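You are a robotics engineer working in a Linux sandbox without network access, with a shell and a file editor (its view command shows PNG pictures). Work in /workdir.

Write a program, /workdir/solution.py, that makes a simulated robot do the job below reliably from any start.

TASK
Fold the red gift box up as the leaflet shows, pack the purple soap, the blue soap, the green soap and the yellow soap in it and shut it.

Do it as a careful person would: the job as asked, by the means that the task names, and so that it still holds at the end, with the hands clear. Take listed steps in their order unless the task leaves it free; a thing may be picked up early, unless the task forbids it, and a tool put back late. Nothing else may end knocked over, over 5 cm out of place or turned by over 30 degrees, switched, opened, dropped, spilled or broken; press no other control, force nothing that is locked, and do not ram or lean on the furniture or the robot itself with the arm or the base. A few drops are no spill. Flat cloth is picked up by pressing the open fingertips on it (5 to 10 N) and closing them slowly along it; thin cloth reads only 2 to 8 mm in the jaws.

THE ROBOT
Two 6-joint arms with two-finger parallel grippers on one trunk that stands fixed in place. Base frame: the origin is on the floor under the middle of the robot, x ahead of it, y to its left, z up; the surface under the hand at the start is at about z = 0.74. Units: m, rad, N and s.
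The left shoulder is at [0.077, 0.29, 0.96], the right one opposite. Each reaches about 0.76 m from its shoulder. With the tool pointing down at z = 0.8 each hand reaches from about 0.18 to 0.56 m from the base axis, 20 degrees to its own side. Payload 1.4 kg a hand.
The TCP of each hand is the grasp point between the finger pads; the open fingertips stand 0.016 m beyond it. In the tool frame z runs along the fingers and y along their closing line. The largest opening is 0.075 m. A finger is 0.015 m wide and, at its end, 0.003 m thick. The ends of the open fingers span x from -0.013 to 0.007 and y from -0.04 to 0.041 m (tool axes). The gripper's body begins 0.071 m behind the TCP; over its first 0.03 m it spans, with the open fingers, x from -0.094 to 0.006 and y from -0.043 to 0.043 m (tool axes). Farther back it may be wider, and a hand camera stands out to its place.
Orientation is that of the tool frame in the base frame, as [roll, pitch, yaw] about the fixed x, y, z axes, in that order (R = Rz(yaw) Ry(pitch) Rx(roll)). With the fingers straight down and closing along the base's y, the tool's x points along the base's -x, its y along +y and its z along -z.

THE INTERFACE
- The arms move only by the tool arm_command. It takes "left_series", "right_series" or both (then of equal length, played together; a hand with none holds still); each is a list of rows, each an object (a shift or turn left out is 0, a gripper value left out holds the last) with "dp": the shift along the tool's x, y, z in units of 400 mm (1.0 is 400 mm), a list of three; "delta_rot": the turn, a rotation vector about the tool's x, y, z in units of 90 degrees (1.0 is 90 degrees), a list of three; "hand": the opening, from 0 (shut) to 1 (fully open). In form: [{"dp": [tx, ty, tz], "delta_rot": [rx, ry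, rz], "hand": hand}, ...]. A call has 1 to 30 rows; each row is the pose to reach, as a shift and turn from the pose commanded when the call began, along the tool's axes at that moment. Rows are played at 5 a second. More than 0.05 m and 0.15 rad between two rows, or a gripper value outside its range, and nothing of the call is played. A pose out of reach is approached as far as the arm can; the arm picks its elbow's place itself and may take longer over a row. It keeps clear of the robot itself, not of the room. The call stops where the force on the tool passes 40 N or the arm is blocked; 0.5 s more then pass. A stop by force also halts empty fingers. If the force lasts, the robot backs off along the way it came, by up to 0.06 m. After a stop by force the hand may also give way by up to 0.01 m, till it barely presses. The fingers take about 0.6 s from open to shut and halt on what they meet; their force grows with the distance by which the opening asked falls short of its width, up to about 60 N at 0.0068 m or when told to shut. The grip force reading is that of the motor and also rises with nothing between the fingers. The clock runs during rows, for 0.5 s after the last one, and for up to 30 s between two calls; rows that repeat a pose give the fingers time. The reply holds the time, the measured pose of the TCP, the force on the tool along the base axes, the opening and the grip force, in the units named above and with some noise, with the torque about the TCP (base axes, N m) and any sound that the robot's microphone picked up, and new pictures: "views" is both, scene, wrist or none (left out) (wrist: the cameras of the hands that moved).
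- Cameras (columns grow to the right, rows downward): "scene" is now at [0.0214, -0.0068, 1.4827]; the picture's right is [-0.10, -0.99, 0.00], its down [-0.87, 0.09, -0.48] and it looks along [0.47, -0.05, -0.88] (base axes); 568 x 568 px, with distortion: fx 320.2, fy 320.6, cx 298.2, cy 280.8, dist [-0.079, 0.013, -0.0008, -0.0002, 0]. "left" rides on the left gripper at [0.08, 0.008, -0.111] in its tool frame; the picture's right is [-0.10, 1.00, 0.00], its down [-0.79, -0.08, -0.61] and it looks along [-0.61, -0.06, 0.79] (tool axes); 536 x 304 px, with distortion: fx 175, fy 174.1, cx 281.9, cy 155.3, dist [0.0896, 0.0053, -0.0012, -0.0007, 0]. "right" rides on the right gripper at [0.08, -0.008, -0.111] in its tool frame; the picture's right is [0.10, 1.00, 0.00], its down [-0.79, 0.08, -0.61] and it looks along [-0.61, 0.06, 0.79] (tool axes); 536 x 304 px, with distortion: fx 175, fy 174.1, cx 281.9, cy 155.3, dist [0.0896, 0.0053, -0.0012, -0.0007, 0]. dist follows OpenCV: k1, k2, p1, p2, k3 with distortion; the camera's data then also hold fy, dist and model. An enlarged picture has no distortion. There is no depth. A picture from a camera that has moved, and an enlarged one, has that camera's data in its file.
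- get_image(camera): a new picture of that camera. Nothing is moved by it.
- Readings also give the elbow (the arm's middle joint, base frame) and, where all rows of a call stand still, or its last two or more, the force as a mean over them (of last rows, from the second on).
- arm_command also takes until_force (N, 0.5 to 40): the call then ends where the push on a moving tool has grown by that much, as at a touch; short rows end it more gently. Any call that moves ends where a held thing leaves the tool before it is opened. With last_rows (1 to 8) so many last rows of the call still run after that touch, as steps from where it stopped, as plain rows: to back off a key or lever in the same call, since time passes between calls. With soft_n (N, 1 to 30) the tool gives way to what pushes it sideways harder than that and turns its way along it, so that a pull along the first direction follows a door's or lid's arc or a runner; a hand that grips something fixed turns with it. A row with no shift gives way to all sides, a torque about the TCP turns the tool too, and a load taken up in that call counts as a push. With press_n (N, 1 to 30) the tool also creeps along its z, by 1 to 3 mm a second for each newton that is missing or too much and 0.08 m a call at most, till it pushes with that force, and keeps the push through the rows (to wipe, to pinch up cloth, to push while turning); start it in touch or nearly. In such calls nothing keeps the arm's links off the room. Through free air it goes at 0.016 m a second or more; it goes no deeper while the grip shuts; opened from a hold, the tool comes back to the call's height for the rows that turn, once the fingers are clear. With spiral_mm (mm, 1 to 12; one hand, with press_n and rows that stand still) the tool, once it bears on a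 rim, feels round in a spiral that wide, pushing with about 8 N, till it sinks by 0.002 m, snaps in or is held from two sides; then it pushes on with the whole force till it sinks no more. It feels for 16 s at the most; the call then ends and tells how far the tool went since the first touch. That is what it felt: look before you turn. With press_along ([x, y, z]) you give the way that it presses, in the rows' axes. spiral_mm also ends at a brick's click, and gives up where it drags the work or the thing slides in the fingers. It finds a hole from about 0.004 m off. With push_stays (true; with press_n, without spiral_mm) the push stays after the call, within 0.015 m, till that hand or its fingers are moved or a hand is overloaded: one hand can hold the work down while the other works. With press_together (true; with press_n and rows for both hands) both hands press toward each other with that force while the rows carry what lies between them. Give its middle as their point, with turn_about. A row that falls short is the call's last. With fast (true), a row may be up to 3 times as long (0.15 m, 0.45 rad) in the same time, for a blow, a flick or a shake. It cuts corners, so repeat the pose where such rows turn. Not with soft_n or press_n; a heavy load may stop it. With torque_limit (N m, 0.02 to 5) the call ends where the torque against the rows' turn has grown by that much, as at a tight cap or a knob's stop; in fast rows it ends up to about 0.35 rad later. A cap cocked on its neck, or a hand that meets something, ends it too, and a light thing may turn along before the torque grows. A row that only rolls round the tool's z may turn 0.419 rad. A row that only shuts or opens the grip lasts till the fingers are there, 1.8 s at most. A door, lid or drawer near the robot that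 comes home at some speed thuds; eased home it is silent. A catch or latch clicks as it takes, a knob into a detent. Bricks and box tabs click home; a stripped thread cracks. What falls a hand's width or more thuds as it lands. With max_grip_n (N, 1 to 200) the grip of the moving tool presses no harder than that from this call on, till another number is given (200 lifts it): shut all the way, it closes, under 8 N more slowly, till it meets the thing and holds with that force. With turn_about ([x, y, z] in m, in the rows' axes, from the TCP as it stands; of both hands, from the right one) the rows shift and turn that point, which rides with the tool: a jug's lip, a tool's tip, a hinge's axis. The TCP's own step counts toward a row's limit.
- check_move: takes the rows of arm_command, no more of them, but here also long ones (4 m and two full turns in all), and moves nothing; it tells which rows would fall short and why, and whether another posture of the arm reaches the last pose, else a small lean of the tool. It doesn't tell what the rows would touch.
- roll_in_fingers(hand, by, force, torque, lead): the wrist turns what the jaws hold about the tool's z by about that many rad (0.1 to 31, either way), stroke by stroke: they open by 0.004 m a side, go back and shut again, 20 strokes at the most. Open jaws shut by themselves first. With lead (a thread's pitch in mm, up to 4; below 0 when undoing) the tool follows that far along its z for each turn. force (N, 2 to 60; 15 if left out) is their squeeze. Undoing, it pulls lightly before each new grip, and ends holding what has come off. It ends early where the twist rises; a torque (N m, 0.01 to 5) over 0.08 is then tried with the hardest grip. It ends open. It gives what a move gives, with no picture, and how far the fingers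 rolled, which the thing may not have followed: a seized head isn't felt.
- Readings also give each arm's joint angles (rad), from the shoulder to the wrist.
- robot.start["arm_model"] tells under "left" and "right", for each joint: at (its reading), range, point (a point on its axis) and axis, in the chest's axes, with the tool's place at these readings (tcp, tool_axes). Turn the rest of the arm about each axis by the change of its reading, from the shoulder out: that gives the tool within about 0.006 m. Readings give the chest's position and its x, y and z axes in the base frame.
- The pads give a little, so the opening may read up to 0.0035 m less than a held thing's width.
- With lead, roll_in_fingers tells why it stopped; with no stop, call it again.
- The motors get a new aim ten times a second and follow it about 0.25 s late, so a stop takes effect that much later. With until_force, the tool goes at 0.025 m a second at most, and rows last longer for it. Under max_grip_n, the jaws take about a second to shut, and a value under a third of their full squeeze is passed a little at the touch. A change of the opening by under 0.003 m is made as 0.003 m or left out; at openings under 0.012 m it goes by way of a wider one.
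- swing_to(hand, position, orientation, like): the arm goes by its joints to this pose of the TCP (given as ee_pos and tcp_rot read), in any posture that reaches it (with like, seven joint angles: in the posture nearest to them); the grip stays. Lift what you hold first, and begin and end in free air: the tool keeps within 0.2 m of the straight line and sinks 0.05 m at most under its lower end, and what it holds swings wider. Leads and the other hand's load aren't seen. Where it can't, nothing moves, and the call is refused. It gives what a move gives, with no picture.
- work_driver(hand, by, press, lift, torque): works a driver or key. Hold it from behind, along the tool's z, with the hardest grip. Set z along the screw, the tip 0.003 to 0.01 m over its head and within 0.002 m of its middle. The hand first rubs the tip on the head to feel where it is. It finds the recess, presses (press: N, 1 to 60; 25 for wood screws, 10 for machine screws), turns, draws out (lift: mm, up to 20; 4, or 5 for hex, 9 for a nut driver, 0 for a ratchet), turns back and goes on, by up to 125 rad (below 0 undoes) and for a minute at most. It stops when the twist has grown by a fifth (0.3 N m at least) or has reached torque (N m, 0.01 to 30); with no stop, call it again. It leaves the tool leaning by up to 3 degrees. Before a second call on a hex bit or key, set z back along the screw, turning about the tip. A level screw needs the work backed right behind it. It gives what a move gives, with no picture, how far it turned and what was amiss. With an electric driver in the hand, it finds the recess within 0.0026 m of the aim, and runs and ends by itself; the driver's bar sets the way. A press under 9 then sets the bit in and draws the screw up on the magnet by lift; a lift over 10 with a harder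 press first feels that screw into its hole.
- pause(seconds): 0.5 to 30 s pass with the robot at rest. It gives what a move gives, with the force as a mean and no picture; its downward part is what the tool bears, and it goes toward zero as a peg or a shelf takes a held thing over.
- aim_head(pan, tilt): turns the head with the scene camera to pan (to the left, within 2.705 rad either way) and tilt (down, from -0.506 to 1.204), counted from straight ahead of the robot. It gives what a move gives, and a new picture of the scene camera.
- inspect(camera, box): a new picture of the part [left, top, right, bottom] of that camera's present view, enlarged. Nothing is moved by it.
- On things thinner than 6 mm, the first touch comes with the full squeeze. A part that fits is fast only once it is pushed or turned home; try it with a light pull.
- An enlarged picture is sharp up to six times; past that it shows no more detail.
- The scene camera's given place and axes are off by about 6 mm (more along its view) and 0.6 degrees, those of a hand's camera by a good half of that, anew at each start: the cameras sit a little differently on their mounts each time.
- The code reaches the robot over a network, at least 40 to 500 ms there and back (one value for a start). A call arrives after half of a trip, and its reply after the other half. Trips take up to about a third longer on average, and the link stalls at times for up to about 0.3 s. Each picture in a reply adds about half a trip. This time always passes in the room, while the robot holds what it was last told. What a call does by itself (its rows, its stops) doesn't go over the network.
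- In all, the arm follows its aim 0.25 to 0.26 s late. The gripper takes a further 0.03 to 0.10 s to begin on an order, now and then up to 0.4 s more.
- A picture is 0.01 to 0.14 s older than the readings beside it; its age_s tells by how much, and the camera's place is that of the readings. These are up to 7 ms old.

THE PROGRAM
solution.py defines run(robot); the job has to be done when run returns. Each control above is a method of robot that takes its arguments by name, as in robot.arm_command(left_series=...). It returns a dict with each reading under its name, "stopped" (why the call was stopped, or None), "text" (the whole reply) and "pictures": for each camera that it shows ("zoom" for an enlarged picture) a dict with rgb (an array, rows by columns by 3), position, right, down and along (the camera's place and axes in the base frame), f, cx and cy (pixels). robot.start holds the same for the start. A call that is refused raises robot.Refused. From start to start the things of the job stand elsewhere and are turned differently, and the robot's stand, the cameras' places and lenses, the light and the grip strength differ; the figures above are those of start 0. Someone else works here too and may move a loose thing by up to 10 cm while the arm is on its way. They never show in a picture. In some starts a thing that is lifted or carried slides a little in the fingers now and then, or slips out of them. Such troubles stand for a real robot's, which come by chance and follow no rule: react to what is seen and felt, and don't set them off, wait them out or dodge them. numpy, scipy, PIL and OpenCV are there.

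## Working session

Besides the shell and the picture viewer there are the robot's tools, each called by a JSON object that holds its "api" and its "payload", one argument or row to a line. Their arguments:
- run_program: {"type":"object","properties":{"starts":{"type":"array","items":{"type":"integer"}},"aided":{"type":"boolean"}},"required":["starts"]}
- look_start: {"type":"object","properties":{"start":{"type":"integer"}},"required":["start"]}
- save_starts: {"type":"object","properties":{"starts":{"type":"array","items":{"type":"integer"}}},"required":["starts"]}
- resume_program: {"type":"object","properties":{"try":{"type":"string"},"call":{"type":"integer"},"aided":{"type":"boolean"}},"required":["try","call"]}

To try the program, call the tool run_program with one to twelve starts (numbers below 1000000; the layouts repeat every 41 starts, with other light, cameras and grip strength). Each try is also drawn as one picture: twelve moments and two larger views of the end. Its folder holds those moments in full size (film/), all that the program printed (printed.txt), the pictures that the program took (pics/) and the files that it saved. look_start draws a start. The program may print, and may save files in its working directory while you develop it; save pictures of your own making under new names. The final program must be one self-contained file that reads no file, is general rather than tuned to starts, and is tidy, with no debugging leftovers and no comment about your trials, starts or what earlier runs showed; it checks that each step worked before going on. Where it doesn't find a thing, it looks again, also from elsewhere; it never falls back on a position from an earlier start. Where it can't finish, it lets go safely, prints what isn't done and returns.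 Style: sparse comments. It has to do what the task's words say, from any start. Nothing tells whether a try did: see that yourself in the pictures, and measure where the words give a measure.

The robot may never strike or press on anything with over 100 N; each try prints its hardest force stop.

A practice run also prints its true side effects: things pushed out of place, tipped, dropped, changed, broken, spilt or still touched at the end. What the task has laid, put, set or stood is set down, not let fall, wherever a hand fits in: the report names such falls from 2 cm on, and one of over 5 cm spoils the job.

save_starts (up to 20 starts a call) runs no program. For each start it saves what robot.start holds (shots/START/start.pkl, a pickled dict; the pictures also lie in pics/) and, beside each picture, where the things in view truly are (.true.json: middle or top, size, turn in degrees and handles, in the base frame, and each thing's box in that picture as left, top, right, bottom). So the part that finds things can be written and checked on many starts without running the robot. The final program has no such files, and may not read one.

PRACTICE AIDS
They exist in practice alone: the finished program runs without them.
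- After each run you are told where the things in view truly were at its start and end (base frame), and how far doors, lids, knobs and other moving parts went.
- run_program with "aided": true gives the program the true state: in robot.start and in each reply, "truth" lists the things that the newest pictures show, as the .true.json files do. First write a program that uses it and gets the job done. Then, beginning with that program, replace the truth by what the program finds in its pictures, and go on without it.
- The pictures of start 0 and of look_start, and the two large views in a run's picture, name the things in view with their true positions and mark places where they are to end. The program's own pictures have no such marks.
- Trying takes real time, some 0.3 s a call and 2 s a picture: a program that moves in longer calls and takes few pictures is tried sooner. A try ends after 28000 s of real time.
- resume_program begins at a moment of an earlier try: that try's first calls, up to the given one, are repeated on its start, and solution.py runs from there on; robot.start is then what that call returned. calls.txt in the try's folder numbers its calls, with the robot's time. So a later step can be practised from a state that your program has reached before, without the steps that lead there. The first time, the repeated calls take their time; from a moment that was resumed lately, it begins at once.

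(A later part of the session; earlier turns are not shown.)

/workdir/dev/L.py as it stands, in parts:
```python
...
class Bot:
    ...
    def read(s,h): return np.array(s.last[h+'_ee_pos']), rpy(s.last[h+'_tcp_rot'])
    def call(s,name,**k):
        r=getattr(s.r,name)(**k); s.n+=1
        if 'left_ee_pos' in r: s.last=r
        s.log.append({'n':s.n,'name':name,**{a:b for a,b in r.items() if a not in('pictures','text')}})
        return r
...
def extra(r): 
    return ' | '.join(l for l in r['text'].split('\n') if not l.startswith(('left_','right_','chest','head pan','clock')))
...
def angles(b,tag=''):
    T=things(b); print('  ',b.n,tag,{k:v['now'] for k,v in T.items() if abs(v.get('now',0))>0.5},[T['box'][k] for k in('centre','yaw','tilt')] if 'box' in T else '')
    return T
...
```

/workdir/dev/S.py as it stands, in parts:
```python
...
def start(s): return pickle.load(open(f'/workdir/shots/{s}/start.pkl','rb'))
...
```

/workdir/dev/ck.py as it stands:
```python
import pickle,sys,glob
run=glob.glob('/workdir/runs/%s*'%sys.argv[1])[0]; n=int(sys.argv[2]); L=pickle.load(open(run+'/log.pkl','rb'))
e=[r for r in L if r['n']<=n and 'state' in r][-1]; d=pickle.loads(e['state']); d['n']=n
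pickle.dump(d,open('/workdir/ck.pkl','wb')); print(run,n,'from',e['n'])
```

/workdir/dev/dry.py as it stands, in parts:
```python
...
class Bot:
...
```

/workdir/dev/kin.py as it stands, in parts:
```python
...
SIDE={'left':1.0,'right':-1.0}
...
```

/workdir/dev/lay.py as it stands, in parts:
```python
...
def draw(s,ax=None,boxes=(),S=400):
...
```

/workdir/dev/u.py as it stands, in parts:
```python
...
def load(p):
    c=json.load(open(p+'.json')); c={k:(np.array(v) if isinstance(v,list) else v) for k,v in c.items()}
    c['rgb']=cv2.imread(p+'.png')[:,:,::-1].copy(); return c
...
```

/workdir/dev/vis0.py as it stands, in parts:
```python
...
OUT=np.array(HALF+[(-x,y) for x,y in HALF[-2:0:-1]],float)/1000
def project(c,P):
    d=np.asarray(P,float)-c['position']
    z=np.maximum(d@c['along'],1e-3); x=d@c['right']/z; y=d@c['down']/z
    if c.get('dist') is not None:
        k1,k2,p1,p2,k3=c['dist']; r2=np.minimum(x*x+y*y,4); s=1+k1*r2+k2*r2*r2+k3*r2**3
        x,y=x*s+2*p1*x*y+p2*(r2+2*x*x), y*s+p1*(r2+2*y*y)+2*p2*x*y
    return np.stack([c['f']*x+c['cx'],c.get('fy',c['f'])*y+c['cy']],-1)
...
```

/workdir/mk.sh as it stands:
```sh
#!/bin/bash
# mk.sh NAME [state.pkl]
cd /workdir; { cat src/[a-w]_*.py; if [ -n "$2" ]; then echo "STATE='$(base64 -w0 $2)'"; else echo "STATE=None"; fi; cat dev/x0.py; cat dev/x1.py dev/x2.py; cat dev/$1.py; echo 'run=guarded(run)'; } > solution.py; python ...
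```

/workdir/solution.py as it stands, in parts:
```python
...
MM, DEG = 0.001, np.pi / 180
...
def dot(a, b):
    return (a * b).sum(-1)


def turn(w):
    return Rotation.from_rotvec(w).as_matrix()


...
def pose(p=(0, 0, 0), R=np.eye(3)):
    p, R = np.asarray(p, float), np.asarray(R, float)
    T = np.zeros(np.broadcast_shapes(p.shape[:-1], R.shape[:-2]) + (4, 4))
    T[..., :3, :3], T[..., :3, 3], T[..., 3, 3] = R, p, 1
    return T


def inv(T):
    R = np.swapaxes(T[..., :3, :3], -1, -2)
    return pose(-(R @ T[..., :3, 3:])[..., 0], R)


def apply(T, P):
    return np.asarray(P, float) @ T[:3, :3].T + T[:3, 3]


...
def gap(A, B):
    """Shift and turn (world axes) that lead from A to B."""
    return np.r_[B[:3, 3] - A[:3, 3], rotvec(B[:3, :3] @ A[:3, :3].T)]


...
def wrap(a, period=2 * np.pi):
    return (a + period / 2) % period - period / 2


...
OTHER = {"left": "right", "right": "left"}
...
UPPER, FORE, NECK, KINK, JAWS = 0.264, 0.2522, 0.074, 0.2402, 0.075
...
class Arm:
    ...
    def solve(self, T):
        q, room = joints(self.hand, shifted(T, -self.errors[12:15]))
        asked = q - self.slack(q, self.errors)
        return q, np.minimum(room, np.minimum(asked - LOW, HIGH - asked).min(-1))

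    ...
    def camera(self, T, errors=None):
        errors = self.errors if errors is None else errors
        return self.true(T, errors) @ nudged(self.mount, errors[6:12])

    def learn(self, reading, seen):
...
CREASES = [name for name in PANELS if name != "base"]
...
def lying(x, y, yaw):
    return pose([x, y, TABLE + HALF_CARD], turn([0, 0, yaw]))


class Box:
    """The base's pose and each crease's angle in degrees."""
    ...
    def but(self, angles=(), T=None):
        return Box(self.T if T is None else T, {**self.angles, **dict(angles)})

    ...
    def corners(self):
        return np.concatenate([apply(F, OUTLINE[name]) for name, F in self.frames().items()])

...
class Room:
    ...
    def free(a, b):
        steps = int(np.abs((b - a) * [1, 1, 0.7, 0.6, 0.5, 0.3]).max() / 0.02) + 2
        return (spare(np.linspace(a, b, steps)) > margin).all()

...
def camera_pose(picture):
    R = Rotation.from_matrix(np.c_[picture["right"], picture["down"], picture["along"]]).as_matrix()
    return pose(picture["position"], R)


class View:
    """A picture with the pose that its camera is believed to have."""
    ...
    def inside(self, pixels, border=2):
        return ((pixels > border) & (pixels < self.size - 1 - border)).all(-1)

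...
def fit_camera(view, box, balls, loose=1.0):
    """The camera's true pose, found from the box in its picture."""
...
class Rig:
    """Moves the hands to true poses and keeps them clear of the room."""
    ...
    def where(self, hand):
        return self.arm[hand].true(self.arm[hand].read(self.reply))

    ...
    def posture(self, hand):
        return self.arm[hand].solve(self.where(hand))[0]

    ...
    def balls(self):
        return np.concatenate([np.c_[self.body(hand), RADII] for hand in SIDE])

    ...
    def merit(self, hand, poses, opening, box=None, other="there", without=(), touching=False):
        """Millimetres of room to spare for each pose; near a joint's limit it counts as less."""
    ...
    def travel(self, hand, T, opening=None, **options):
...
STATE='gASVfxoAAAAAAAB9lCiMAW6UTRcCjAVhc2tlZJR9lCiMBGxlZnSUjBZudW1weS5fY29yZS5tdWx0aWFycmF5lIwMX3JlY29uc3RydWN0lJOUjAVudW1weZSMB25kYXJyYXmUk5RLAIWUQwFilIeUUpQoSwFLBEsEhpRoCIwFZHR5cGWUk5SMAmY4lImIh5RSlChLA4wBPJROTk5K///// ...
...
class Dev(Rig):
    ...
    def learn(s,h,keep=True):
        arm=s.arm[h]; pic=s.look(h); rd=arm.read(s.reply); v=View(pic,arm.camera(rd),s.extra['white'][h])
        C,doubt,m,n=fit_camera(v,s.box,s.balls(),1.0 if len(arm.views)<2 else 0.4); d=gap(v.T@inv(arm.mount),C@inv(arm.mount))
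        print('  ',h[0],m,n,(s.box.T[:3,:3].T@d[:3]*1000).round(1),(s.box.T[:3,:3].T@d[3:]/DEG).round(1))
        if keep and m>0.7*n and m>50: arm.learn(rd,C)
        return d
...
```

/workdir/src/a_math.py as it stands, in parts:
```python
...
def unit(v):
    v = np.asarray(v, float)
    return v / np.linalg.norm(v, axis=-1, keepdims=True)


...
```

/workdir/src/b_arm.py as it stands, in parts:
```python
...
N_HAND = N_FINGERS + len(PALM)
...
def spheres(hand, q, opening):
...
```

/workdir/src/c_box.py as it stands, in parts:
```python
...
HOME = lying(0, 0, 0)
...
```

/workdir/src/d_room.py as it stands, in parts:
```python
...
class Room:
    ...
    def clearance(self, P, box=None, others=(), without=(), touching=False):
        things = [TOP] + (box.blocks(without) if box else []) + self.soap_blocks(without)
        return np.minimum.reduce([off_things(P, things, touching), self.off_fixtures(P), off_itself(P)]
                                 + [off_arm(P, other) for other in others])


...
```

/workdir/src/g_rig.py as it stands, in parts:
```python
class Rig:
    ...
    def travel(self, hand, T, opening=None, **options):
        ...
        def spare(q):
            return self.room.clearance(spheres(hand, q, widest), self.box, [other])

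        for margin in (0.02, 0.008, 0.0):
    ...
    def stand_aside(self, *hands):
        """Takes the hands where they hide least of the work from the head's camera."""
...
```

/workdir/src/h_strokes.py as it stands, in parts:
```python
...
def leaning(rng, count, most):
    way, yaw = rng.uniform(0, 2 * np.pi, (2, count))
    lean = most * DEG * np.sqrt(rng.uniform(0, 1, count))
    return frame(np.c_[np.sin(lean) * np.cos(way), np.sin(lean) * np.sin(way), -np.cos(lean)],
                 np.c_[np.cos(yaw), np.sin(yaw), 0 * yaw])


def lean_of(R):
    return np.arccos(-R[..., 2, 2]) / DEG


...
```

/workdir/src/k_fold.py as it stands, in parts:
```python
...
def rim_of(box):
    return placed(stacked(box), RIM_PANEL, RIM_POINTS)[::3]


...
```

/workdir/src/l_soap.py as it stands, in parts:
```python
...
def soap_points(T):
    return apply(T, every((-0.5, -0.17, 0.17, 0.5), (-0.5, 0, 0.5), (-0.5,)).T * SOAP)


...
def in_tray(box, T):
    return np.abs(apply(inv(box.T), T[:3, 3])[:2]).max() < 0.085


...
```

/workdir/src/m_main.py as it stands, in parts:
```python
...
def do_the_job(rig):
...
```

```bash
cd /workdir; df -h . | tail -1; du -sh runs; sed -i 's/return np.arccos(-R\[..., 2, 2\]) \/ DEG/return np.arccos(np.clip(-R[..., 2, 2], -1, 1)) \/ DEG/' src/h_strokes.py
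cat > src/j_eyes.py <<'EOF'
def picture_of(rig, camera):
    return rig.call("get_image", camera=camera)["pictures"][camera]


def hand_view(rig, hand):
    arm = rig.arm[hand]
    return View(picture_of(rig, hand), arm.camera(arm.read(rig.reply)), rig.white[hand])


def viewpoints(rig, hand, count):
    """Postures as unlike each other as can be from which the hand's camera sees much of the blank."""
    arm, view = rig.arm[hand], View(rig.robot.start["pictures"][hand], None)
    spots = apply(rig.box.T, MM * rig.rng.uniform([-110, -200, 55], [130, 200, 150], (2500, 3)))
    poses = pose(spots, leaning(rig.rng, len(spots), 50))
    poses, rim = poses[rig.merit(hand, poses, JAWS) > 20], rim_of(rig.box)
    pixels = np.array([view.project(rim, T @ arm.mount) for T in poses])
    share = (view.inside(pixels) & ~((pixels[..., 1] > 130) & (np.abs(pixels[..., 0] - 280) < 140))).mean(1)
    poses = poses[share > min(0.4, 0.7 * share.max())]
    Q = arm.solve(poses)
    chosen = [np.argmin(np.abs(Q - rig.posture(hand)).max(1))]
    while len(chosen) < count:
        chosen.append(np.argmax(np.linalg.norm((Q[:, None] - Q[chosen]) * [2, 2, 1, 1, 1, 0.6], axis=-1).min(1)))
    tour = chosen[:1]
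    while len(tour) < len(set(chosen)):
        tour.append(min(set(chosen) - set(tour), key=lambda k: np.abs(Q[k] - Q[tour[-1]]).max()))
    return poses[tour]


def calibrate(rig):
    for hand, arm in rig.arm.items():
        for T in viewpoints(rig, hand, 8):
            rig.travel(hand, T, JAWS)
            seen, _, matched, expected = fit_camera(hand_view(rig, hand), rig.box, rig.balls(), 1 if len(arm.views) < 2 else 0.4)
            if matched > max(50, 0.7 * expected):
                arm.learn(arm.read(rig.reply), seen)
        rig.stand_aside(hand)


EOF
cat > dev/harness.py <<'EOF'
import pickle,base64,time,traceback
np.set_printoptions(precision=3,suppress=True,linewidth=200)
NAMES={'right side':'side+','left side':'side-','right front ear':'front ear+','left front ear':'front ear-','right back ear':'back ear+','left back ear':'back ear-','front wall':'front','wall top':'rim','inner wall':'inner','back wall':'back','lid':'lid','right lid wing':'wing+','left lid wing':'wing-','lid flap':'flap'}
short=lambda n:n.replace('front ear','fe').replace('back ear','be')
LOGF=open('log.txt','w'); OBS=[]; BRIEF=[]; T_START=time.time()
def log(*a): print(*a,file=LOGF,flush=True)
def brief(s): BRIEF.append(s); log('##',s)
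G=globals()
def hook(name,owner=None):
    def deco(f):
        old=getattr(owner,name) if owner else G.get(name)
        g=lambda *a,**k:f(old,*a,**k)
        if owner: setattr(owner,name,g)
        else: G[name]=g
    return deco
Rig.n=0; Rig.watch=None; Rig.truth=None
@hook('call',Rig)
def _(old,s,name,**k):
    r=old(s,name,**k); s.n+=1
    more=[l for l in r['text'].split('\n') if not l.startswith(('left_','right_','chest','head pan','clock')) and 'joints allow' not in l and not l.startswith('stops so far')]
    if more and name=='arm_command':
        log('  !',s.n,' | '.join(more)[:260]); t=' '.join(more)
        BRIEF.append('!%d:'%s.n+('slip' if 'held thing' in t else 'reach' if 'out of reach' in t else 'stop' if r['stopped'] else t.replace('heard: ','')[:14]))
    if 'truth' in r and r.get('pictures'): s.truth=r['truth']
    return r
def true_box(s,prior):
    T={t['name'][13:] or 'box':t for t in s.truth if t['name'].startswith('red')}; A={NAMES[k]:v['now'] for k,v in T.items() if k in NAMES}; P=prior.T
    if 'box' in T: c=T['box']['centre']; P=lying(c[0],c[1],T['box']['yaw']*DEG)
    B=prior.but(A,P)
    if 'back' not in A and 'lid' in T:
        c=T['lid']['centre']; l=B.angles['lid']*DEG; y=apply(inv(P),c)[1]-0.0865
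        B=B.but({'back':(np.arctan2(c[2]-0.7415,y)-np.arctan2(0.0816*np.sin(l),0.048+0.0816*np.cos(l)))/DEG})
    return B,set(A),T.get('box',{}).get('tilt',0)
def true_soaps(s): return [pose(t['centre'],turn([0,0,t['yaw']*DEG])) for t in s.truth if t['name']=='soap']
def fmt(B,names): return ','.join('%.0f'%B.angles[n] for n in names)
def keep(s,tag,pic,**more):
    OBS.append(dict(tag=tag,n=s.n,pic={**{k:v for k,v in pic.items() if k!='rgb'},'png':cv2.imencode('.png',pic['rgb'][:,:,::-1])[1].tobytes()},truth=s.truth,balls=s.balls(),
        prior=s.box and (s.box.T,s.box.angles),soaps=dict(s.room.soaps),reply={k:v for k,v in s.reply.items() if k not in('pictures','truth')},arm={h:(s.arm[h].errors,s.arm[h].mount) for h in SIDE},**more))
def zoom_on(s,P):
    c=s.robot.start['pictures']['scene'] if not hasattr(s,'scene') else s.scene; v=View(c,camera_pose(c),np.ones(3)); u=v.project(P); lo,hi=u.min(0)-14,u.max(0)+14; half=max((hi-lo).max()/2,48); m=np.clip((lo+hi)/2,half,v.size-half)
    return s.call('inspect',camera='scene',box=[int(x) for x in(*(m-half),*(m+half))])['pictures']['zoom']
def state(s): return pickle.dumps({**{k:v for k,v in s.__dict__.items() if k not in('robot','reply','arm','room','box','truth','watch')},'arm':{h:s.arm[h].__dict__ for h in SIDE},'room':s.room.__dict__,'box':(s.box.T,s.box.angles)})
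def checkpoint(s,tag):
    open(f'ck{s.n}.pkl','wb').write(state(s)); log('CK',s.n,tag,'t=%.0f clock=%.0f'%(time.time()-T_START,s.reply['clock'])); pickle.dump(OBS,open('obs.pkl','wb'))
def restore(s):
    d=pickle.loads(base64.b64decode(STATE))
    for h in SIDE: s.arm[h].__dict__.update(d['arm'][h])
    s.room.__dict__.update(d.pop('room')); s.box=Box(*d.pop('box')); d.pop('arm'); s.__dict__.update(d)
def where_in(s,h):
    B=s.box.T; W=inv(B)@s.where(h); return (W[:3,3]*1000+[0,0,1.5])
@hook('play',Rig)
def _(old,s,paths,**k):
    if not s.watch: return old(s,paths,**k)
    job,hand,ways,place=s.watch[:4]; n=len(paths[hand]) if hand in paths else 0
    if not n or 'max_grip_n' not in k: return old(s,paths,**k)
    for i in range(0,n,CHUNK):
        ok=old(s,{h:p[i:i+CHUNK] for h,p in paths.items()},**k); s.watch[4]+=min(CHUNK,n-i); j=min(s.watch[4],len(job.work.boxes))-1
        e={h:place[:3,:3].T@(s.where(h)-place@p.poses[w,j])[:3,3]*1000 for h,p,w in((hand,job.work,ways[0]),(OTHER[hand],job.helper,ways[1]))}; t=''
        if WATCH and (CHUNK<30 or job.work.marks.get(j+1)!='table') and j<len(job.work.boxes)-1:
            picture_of(s,'scene')
            if s.truth: B,seen,tilt=true_box(s,s.box); t='true %s d %s tilt %s'%(fmt(B,job.moving),(place[:3,:3].T@(B.T-s.box.T)[:3,3]*1000).round()[:2],tilt)
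        log('    ',s.n,j,job.work.marks.get(j+1,''),'plan',fmt(job.work.boxes[j],job.moving),t,'e',e[hand].round(),e[OTHER[hand]].round(),'F',(place[:3,:3].T@s.reply[hand+'_force']).round(),(place[:3,:3].T@s.reply[OTHER[hand]+'_force']).round())
        if not ok: s.watch=None; return False
    return True
@hook('perform')
def _(old,s,job,h,a,b):
    checkpoint(s,'before '+job.moving[0]); z=job.work.poses[a,len(job.work.boxes)//3]; p=job.helper.poses[b,8]
    log('  job',job.moving[0],h,'z',z[:3,2].round(2),'x',z[:3,0].round(1),'p',(z[:2,3]*1e3).round(),'| pin',(p[:2,3]*1e3).round(),p[:3,2].round(2),'from',fmt(s.box,job.moving))
    BRIEF.append(short(job.moving[-1] if len(job.moving)==1 else {3:job.moving[0],5:'roll'}[len(job.moving)] if 'lid' not in job.after or job.after['lid']<60 else 'lid')+h[0].upper())
    s.watch=[job,h,(a,b),s.box.place,1]; old(s,job,h,a,b); s.watch=None
def edge_xy(s,T): return '%.0f,%.0f,%.0f'%(*(apply(inv(s.room.edge),T[:3,3])[:2]*1e3),wrap(np.arctan2(T[1,0],T[0,0])-np.arctan2(s.room.edge[1,0],s.room.edge[0,0])-np.pi)/DEG)
for _name in('tow_box','drag_blank'):
    @hook(_name)
    def _(old,s,goal,_name=_name): checkpoint(s,_name); log('  ',_name,edge_xy(s,s.box.T),'->',edge_xy(s,goal)); BRIEF.append(_name[:3]); old(s,goal)
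@hook('carry')
def _(old,s,n,h,f,w,l,g):
    checkpoint(s,'carry'); log('  carry',n,h,edge_xy(s,s.room.soaps[n]),'->',edge_xy(s,g),'leans %.0f %.0f tip %.0f'%(lean_of(f),lean_of(l),np.arccos(min(1,g[2,2]))/DEG)); old(s,n,h,f,w,l,g)
    d=gap(g,s.room.soaps[n]); brief('%s%s(%.0f)'%('PK' if in_tray(s.box,g) else 'pk',h[0].upper(),np.linalg.norm(d[:2])*1e3)); log('     off',(g[:3,:3].T@d[:3]*1e3).round(),'%.0f'%(wrap(d[5],np.pi)/DEG))
@hook('draw_nearer')
def _(old,s,n):
    T=s.room.soaps[n]; r=old(s,n)
    if r: brief('draw(%.0f)'%(np.linalg.norm(gap(T,s.room.soaps[n])[:2])*1e3))
    return r
@hook('plan_places')
def _(old,s,jobs):
    if not hasattr(s,'plan'): s.plan=old(s,jobs)
    log('plan',[(short(n),edge_xy(s,P@HOME)) for n,P in s.plan[0].items()]); return s.plan
def run(robot):
    if STATE:
        for h in(*SIDE,'scene'): robot.start.setdefault('pictures',{}).setdefault(h,dict(position=[0,0,0],right=[1,0,0],down=[0,1,0],along=[0,0,1]))
    s=Rig(robot)
    if STATE: restore(s); G['survey']=G['calibrate']=lambda s:None
    try: MAIN(s); brief('DONE')
    except (Failed,robot.Refused) as e: brief('FAILED %s'%e); log(traceback.format_exc())
    except Exception: brief('ERROR '+traceback.format_exc()[-700:])
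    pickle.dump(OBS,open('obs.pkl','wb')); print(' '.join(BRIEF),'| n=%d clock=%.0f t=%.0f'%(s.n,s.reply['clock'],time.time()-T_START))
CHUNK=30; WATCH=True; MAIN=lambda s:do_the_job(s)
EOF
cat > dev/stub.py <<'EOF'
def survey(s):
    st=s.robot.start; s.truth=st['truth']; s.box=true_box(s,Box(HOME))[0]; s.white={c:View(p,None).white for c,p in st['pictures'].items()}; s.scene=st['pictures']['scene']
    T,edge,y=min(LAYS,key=lambda l:np.abs(l[0]-s.box.T).sum()); s.room.edge=edge
    s.room.fixtures=[(edge@pose([0.343,y,0],turn([0,34*DEG,0]))@pose([0.1,0,0.165]),np.array([0.1,0.21,0.165])),(edge@pose([0.63,0,0]),np.array([0.1,2,2]))]
    keep(s,'start',s.scene); s.room.soaps=dict(enumerate(true_soaps(s))); s.stand_aside(); keep(s,'survey',picture_of(s,'scene')); s.room.soaps=dict(enumerate(true_soaps(s)))
    keep(s,'blank',zoom_on(s,s.box.corners())); keep(s,'soaps',zoom_on(s,np.concatenate([soap_points(T) for T in s.room.soaps.values()]))); log('soaps',len(s.room.soaps))
def see_box(s,names=()):
    pic=zoom_on(s,s.box.corners()); keep(s,'box',pic,names=list(names)); B,seen,tilt=true_box(s,s.box); d=gap(s.box.T,B.T); s.box=B
    log('  box',s.n,edge_xy(s,B.T),'moved',(B.T[:3,:3].T@d[:3]*1e3).round()[:2],'%.1f'%(d[5]/DEG),'tilt',tilt,' '.join('%s %.0f%s'%(short(n),B.angles[n],'?'*(n not in seen)) for n in CREASES if abs(B.angles[n])>0.6))
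    if names: BRIEF[-1]+='='+fmt(B,names[:3])
def see_soaps(s):
    picture_of(s,'scene'); now=true_soaps(s); free=dict(s.room.soaps)
    while now and free:
        _,n,k=min((np.linalg.norm(T[:2,3]-U[:2,3]),n,k) for n,T in free.items() for k,U in enumerate(now)); s.room.soaps[n]=now.pop(k); del free[n]
    keep(s,'soaps',zoom_on(s,np.concatenate([soap_points(T) for T in s.room.soaps.values()])))
def box_still_there(s,h):
    keep(s,'ready',picture_of(s,h),hand=h); B=true_box(s,s.box)[0]; d=gap(s.box.T,B.T)
    if np.linalg.norm(d[:2])>0.004: brief('boxmoved%.0f'%(np.linalg.norm(d[:2])*1e3)); return False
    return True
def soap_still_there(s,n,h):
    keep(s,'hover',picture_of(s,h),hand=h,name=n); d=min([np.linalg.norm(T[:2,3]-s.room.soaps[n][:2,3]) for T in true_soaps(s)]+[1])
    if d>0.004: brief('soapmoved%.0f'%(d*1e3))
    return d<=0.004
@hook('calibrate')
def _(old,s):
    old(s)
    for h,a in s.arm.items(): log('cal',h,len(a.views),(a.errors[:6]/DEG).round(1),(a.errors[6:9]*1e3).round(1),(a.errors[12:]*1e3).round(1),'res',[round(1e3*np.linalg.norm((a.camera(r)@inv(a.mount)-v@inv(a.mount))[:3,3]),1) for r,v in a.views])
    brief('cal%d/%d'%tuple(len(a.views) for a in s.arm.values()))
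EOF
cat > mk.py <<'EOF'
# mk.py [aided] [EXTRA.py] [RUN:CALL]   -> solution.py with the dev harness
import sys,glob,base64,pickle,py_compile,numpy as np
A=sys.argv[1:]; src=''.join(open(f).read().rstrip()+'\n\n\n' for f in sorted(glob.glob('/workdir/src/[a-w]_*.py')))
if A==['final']: out=src.rstrip()+'\n'
else:
    ck=[a for a in A if ':' in a]; st=None
    if ck: run,n=ck[0].split(':'); st=base64.b64encode(open(glob.glob(f'/workdir/runs/{run}_*/ck{n}.pkl')[0],'rb').read()).decode()
    out=src+f'STATE={st!r}\n'+open('/workdir/dev/harness.py').read()
    if 'aided' in A:
        L=pickle.load(open('/workdir/dev/lay.pkl','rb')); L=[(l['T'].tolist(),l['edge'].tolist(),float((np.linalg.inv(l['edge'])@l['leaflet'])[1,3])) for l in L.values()]
        out+=f'LAYS=[(np.array(a),np.array(b),c) for a,b,c in {L!r}]\n'+open('/workdir/dev/stub.py').read()
    for a in A:
        if a.endswith('.py'): out+=open(a).read()
open('/workdir/solution.py','w').write(out); py_compile.compile('/workdir/solution.py',doraise=True); print(len(out.split('\n')),'lines')
EOF
mkdir -p old/dev1; mv dev/[epx][0-9]*.py dev/lib?.py dev/t[0-9].py dev/t1[0-9].py dev/vis0.py dev/kin.py dev/L.py dev/u.py dev/ck.py mk.sh ck.pkl old/dev1/; python mk.py aided
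cat > /tmp/dbg.py <<'EOF'
__name__='x'
exec(open('/workdir/dev/dry.py').read())
N=4; b=Bot(N); rig=Rig(b); old=Rig.travel
def tr(s,h,T,*a,**k):
    n=OUT.count('REACH!'); q0=s.posture(h); r=old(s,h,T,*a,**k)
    if OUT.count('REACH!')>n: print(h,q0,s.arm[h].solve(T)); raise SystemExit
    return r
Rig.travel=tr; do_the_job(rig)
EOF
python /tmp/dbg.py
```

```text
/dev/vda        252G  2.2G   80G   3% /
644M	runs
1935 lines
right [-1.396 -0.041  1.921  1.262  1.571  0.   ] [0.721 0.964 1.125 0.933 1.501 0.411]
```

```bash
cd /workdir; python - <<'EOF'
p='/workdir/src/g_rig.py'; s=open(p).read()
s=s.replace('''            return self.room.clearance(spheres(hand, q, widest), self.box, [other])
''','''            P = spheres(hand, q, widest)
            ahead = dot(P[:, N_HAND + 2] - P[:, -1], unit(P[:, -1] - [0.06, 0.3 * SIDE[hand], 0.96]))
            return np.minimum(self.room.clearance(P, self.box, [other]), ahead - 0.06)
''')
open(p,'w').write(s)
EOF
python /tmp/dbg.py; python mk.py aided
```

```text
1937 lines
```

{"api": "run_program", "payload": {
  "starts": [26,1],
  "aided": true
}}

```text
start 26: the program ran to its end; ended at 472 s after 177 calls; force stops 3, the hardest at 52 N; side effects: none; picture: runs/069_start26/film.png
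truly, at the start (base frame, m): red gift box middle [0.345, 0.168, 0.741], turned 169.0 degrees; soap middle [0.288, 0.456, 0.75], turned -57.0 degrees; red gift box inside top [0.345, 0.166, 0.743], turned 169.0 degrees; soap middle [0.395, 0.471, 0.75], turned 144.0 degrees; soap middle [0.395, 0.575, 0.75], turned -58.0 degrees; soap middle [0.527, 0.494, 0.75], turned -169.0 degrees; red gift box back wall middle [0.325, 0.059, 0.741], turned to -0.0 degrees (shut 90.0, open 0.0); red gift box lid middle [0.305, -0.045, 0.741], turned to 0.0 degrees (shut 90.0, open 0.0); red gift box right back ear middle [0.211, 0.081, 0.741], turned to 0.0 degrees (shut 90.0, open 0.0); red gift box right lid wing middle [0.201, -0.028, 0.741], turned to 0.0 degrees (shut 90.0, open 0.0); red gift box left lid wing middle [0.408, -0.068, 0.741], turned to 0.0 degrees (shut 90.0, open 0.0); red gift box lid flap middle [0.286, -0.144, 0.741], turned to 0.0 degrees (shut 90.0, open 0.0); red gift box right side middle [0.231, 0.189, 0.741], turned to 0.0 degrees (shut 90.0, open 0.0); red gift box left back ear middle [0.438, 0.038, 0.741], turned to 0.0 degrees (shut 90.0, open 0.0); red gift box left side middle [0.459, 0.146, 0.741], turned to 0.0 degrees (shut 90.0, open 0.0); red gift box front wall middle [0.366, 0.276, 0.741], turned to -0.0 degrees (shut 90.0, open 0.0)
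truly, at the end (base frame, m): red gift box middle [0.371, 0.162, 0.741], turned 168.0 degrees; soap middle [0.288, 0.456, 0.75], turned -57.0 degrees; red gift box inside top [0.37, 0.16, 0.743], turned 168.0 degrees; soap middle [0.395, 0.471, 0.75], turned 144.0 degrees; soap middle [0.395, 0.575, 0.75], turned -58.0 degrees; soap middle [0.527, 0.494, 0.75], turned -169.0 degrees; red gift box right front ear middle [0.321, 0.267, 0.772], turned to 71.2 degrees (shut 90.0, open 0.0); red gift box inner wall middle [0.397, 0.286, 0.785], turned to 53.4 degrees (shut 90.0, open 0.0); red gift box wall top middle [0.399, 0.293, 0.76], turned to 40.2 degrees (shut 90.0, open 0.0); red gift box front wall middle [0.394, 0.269, 0.749], turned to 18.8 degrees (shut 90.0, open 0.0); red gift box right side middle [0.275, 0.183, 0.765], turned to 75.9 degrees (shut 90.0, open 0.0); red gift box lid flap middle [0.303, -0.148, 0.742], turned to 0.0 degrees (shut 90.0, open 0.0); red gift box left front ear middle [0.461, 0.238, 0.773], turned to 69.2 degrees (shut 90.0, open 0.0); red gift box right back ear middle [0.248, 0.076, 0.764], turned to -10.1 degrees (shut 90.0, open 0.0)
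truly, parts that move: red gift box back wall turns from 90 (shut) to 0 (open) degrees: -0 at the start, -0 to 0.3 on the way, 0.2 at the end; red gift box lid turns from 90 (shut) to 0 (open) degrees: 0 at the start, -0.3 to 0 on the way, -0.2 at the end; red gift box right back ear turns from 90 (shut) to 0 (open) degrees: 0 at the start, -22.6 to 0.1 on the way, -10.1 at the end; red gift box right lid wing turns from 90 (shut) to 0 (open) degrees: 0 at the start, 0 to 0 on the way, 0 at the end; red gift box left lid wing turns from 90 (shut) to 0 (open) degrees: 0 at the start, 0 to 0.1 on the way, 0.1 at the end; red gift box lid flap turns from 90 (shut) to 0 (open) degrees: 0 at the start, 0 to 0 on the way, 0 at the end; red gift box right side turns from 90 (shut) to 0 (open) degrees: 0 at the start, 0 to 145.2 on the way, 75.9 at the end; red gift box left back ear turns from 90 (shut) to 0 (open) degrees: 0 at the start, -9.3 to 0.1 on the way, -0.8 at the end
cal7/7 side-L=86 tow side+R !65:stop=0 side+R=86 tow fe+L=71 fe-L=62 fe-L=68 frontL=1,8,-1 frontL=35,25,2 frontL !137:stop=48,28,18 frontL !147:stop=50,28,20 frontL !157:slip=50,42,55 frontL !169:slip=19,40,53 FAILED the inner does not stay folded | n=177 clock=471 t=581

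start 1: the program ran to its end; ended at 292 s after 119 calls; force stops 1, the hardest at 40 N; side effects: none; picture: runs/069_start1/film.png
truly, at the start (base frame, m): red gift box middle [0.352, -0.116, 0.741], turned 126.0 degrees; soap middle [0.656, 0.167, 0.75], turned -65.0 degrees; red gift box inside top [0.35, -0.117, 0.743], turned 126.0 degrees; soap middle [0.594, -0.001, 0.75], turned 103.0 degrees; soap middle [0.475, 0.075, 0.75], turned 126.0 degrees; soap middle [0.55, 0.132, 0.75], turned 176.0 degrees; red gift box left side middle [0.42, -0.209, 0.741], turned to 0.0 degrees (shut 90.0, open 0.0); red gift box back wall middle [0.262, -0.181, 0.741], turned to -0.0 degrees (shut 90.0, open 0.0); red gift box left back ear middle [0.331, -0.274, 0.741], turned to 0.0 degrees (shut 90.0, open 0.0); gift box leaflet middle [0.478, -0.348, 0.875], turned -135.0 degrees; red gift box right front ear middle [0.374, 0.044, 0.741], turned to -0.0 degrees (shut 90.0, open 0.0); red gift box front wall middle [0.441, -0.05, 0.741], turned to -0.0 degrees (shut 90.0, open 0.0); red gift box left front ear middle [0.511, -0.143, 0.741], turned to -0.0 degrees (shut 90.0, open 0.0); red gift box right side middle [0.283, -0.023, 0.741], turned to 0.0 degrees (shut 90.0, open 0.0); red gift box right back ear middle [0.194, -0.088, 0.741], turned to 0.0 degrees (shut 90.0, open 0.0); red gift box wall top middle [0.463, -0.034, 0.741], turned to -0.0 degrees (shut 90.0, open 0.0)
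truly, at the end (base frame, m): red gift box middle [0.367, -0.131, 0.741], turned 129.0 degrees; soap middle [0.656, 0.167, 0.75], turned -65.0 degrees; red gift box inside top [0.365, -0.132, 0.743], turned 129.0 degrees; soap middle [0.601, 0.326, 0.75], turned 150.0 degrees; soap middle [0.478, 0.202, 0.75], turned -120.0 degrees; soap middle [0.549, 0.273, 0.75], turned 151.0 degrees; red gift box left lid wing middle [0.261, -0.35, 0.742], turned to 0.0 degrees (shut 90.0, open 0.0); red gift box left back ear middle [0.353, -0.29, 0.742], turned to 0.4 degrees (shut 90.0, open 0.0); gift box leaflet middle [0.481, -0.352, 0.875], turned -136.0 degrees; red gift box lid middle [0.198, -0.266, 0.742], turned to -0.1 degrees (shut 90.0, open 0.0); red gift box lid flap middle [0.119, -0.329, 0.742], turned to 0.0 degrees (shut 90.0, open 0.0); red gift box back wall middle [0.28, -0.2, 0.742], turned to 0.0 degrees (shut 90.0, open 0.0); red gift box left side middle [0.439, -0.221, 0.742], turned to 0.5 degrees (shut 90.0, open 0.0); red gift box right lid wing middle [0.129, -0.185, 0.742], turned to 0.0 degrees (shut 90.0, open 0.0); red gift box right back ear middle [0.216, -0.118, 0.762], turned to 0.1 degrees (shut 90.0, open 0.0); red gift box right side middle [0.302, -0.05, 0.762], turned to 58.6 degrees (shut 90.0, open 0.0)
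truly, parts that move: red gift box left side turns from 90 (shut) to 0 (open) degrees: 0 at the start, 0 to 0.5 on the way, 0.5 at the end; red gift box back wall turns from 90 (shut) to 0 (open) degrees: -0 at the start, -0 to 0.1 on the way, 0 at the end; red gift box left back ear turns from 90 (shut) to 0 (open) degrees: 0 at the start, 0 to 0.4 on the way, 0.4 at the end; red gift box right front ear turns from 90 (shut) to 0 (open) degrees: -0 at the start, -0 to 0.2 on the way, 0.1 at the end; red gift box front wall turns from 90 (shut) to 0 (open) degrees: -0 at the start, -0 to 0.5 on the way, 0.2 at the end; red gift box left front ear turns from 90 (shut) to 0 (open) degrees: -0 at the start, -0 to 0.4 on the way, 0 at the end; red gift box right side turns from 90 (shut) to 0 (open) degrees: 0 at the start, 0 to 62 on the way, 58.6 at the end; red gift box right back ear turns from 90 (shut) to 0 (open) degrees: 0 at the start, 0 to 0.1 on the way, 0.1 at the end
cal7/6 pkL(2) pkL(2) pkL(2) side+L=0 side+L !87:stop=0 dra side+L=60 side+L=59 FAILED the side+ does not stay folded | n=119 clock=291 t=358
```

```bash
cd /workdir && ls runs | tail -5 && ls -la runs/069_start26 runs/069_start1 | head -80 && wc -l src/*.py dev/*.py
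```

```text
066_start26
067_start26
068_start26
069_start1
069_start26
runs/069_start1:
total 20108
drwxr-xr-x  4 agent agent    4096 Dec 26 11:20 .
drwxr-xr-x 71 agent agent    4096 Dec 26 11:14 ..
-rw-r--r--  1 agent agent    2594 Jan  1  1970 calls.txt
-rw-r--r--  1 agent agent 1494730 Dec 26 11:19 ck110.pkl
-rw-r--r--  1 agent agent 1494660 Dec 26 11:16 ck39.pkl
-rw-r--r--  1 agent agent 1494660 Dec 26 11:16 ck48.pkl
-rw-r--r--  1 agent agent 1494660 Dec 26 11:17 ck57.pkl
-rw-r--r--  1 agent agent 1494660 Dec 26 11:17 ck66.pkl
-rw-r--r--  1 agent agent 1494731 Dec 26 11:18 ck79.pkl
-rw-r--r--  1 agent agent 1494653 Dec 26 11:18 ck93.pkl
-rw-r--r--  1 agent agent 1494652 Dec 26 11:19 ck97.pkl
drwxr-xr-x  2 agent agent    4096 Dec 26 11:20 film
-rw-r--r--  1 agent agent 1051159 Jan  1  1970 film.png
-rw-r--r--  1 agent agent    4327 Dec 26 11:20 log.txt
-rw-r--r--  1 agent agent 7431980 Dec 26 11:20 obs.pkl
drwxr-xr-x  2 agent agent    4096 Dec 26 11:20 pics
-rw-r--r--  1 agent agent     141 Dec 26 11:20 printed.txt
-rw-r--r--  1 agent agent  109480 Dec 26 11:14 solution.py

runs/069_start26:
total 31804
drwxr-xr-x  4 agent agent     4096 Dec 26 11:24 .
drwxr-xr-x 71 agent agent     4096 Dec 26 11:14 ..
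-rw-r--r--  1 agent agent     3938 Jan  1  1970 calls.txt
-rw-r--r--  1 agent agent  1401671 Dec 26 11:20 ck103.pkl
-rw-r--r--  1 agent agent  1401671 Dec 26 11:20 ck110.pkl
-rw-r--r--  1 agent agent  1401671 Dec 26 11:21 ck123.pkl
-rw-r--r--  1 agent agent  1401671 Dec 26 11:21 ck133.pkl
-rw-r--r--  1 agent agent  1401604 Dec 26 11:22 ck143.pkl
-rw-r--r--  1 agent agent  1401604 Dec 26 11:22 ck153.pkl
-rw-r--r--  1 agent agent  1401671 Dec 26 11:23 ck165.pkl
-rw-r--r--  1 agent agent  1401598 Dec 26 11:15 ck39.pkl
-rw-r--r--  1 agent agent  1401671 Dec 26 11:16 ck52.pkl
-rw-r--r--  1 agent agent  1401658 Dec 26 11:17 ck57.pkl
-rw-r--r--  1 agent agent  1401604 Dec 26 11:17 ck71.pkl
-rw-r--r--  1 agent agent  1401664 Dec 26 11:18 ck84.pkl
-rw-r--r--  1 agent agent  1401624 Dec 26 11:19 ck89.pkl
-rw-r--r--  1 agent agent  1401671 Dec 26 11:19 ck96.pkl
drwxr-xr-x  2 agent agent     4096 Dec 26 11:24 film
-rw-r--r--  1 agent agent   952598 Jan  1  1970 film.png
-rw-r--r--  1 agent agent     8637 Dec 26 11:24 log.txt
-rw-r--r--  1 agent agent 11792452 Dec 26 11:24 obs.pkl
drwxr-xr-x  2 agent agent     4096 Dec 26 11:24 pics
-rw-r--r--  1 agent agent      272 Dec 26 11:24 printed.txt
-rw-r--r--  1 agent agent   109480 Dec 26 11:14 solution.py
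    91 src/a_math.py
   152 src/b_arm.py
    85 src/c_box.py
    97 src/d_room.py
    50 src/e_camera.py
   196 src/f_see.py
   150 src/g_rig.py
   384 src/h_strokes.py
   124 src/i_plan.py
    38 src/j_eyes.py
   163 src/k_fold.py
   200 src/l_soap.py
    69 src/m_main.py
     8 dev/S.py
    49 dev/dry.py
    24 dev/fake.py
    97 dev/harness.py
    33 dev/lay.py
    13 dev/mont.py
    28 dev/stub.py
    10 dev/t20.py
     7 dev/t21.py
    23 dev/t22.py
     9 dev/t23.py
    15 dev/t24.py
    16 dev/t25.py
  2131 total
```

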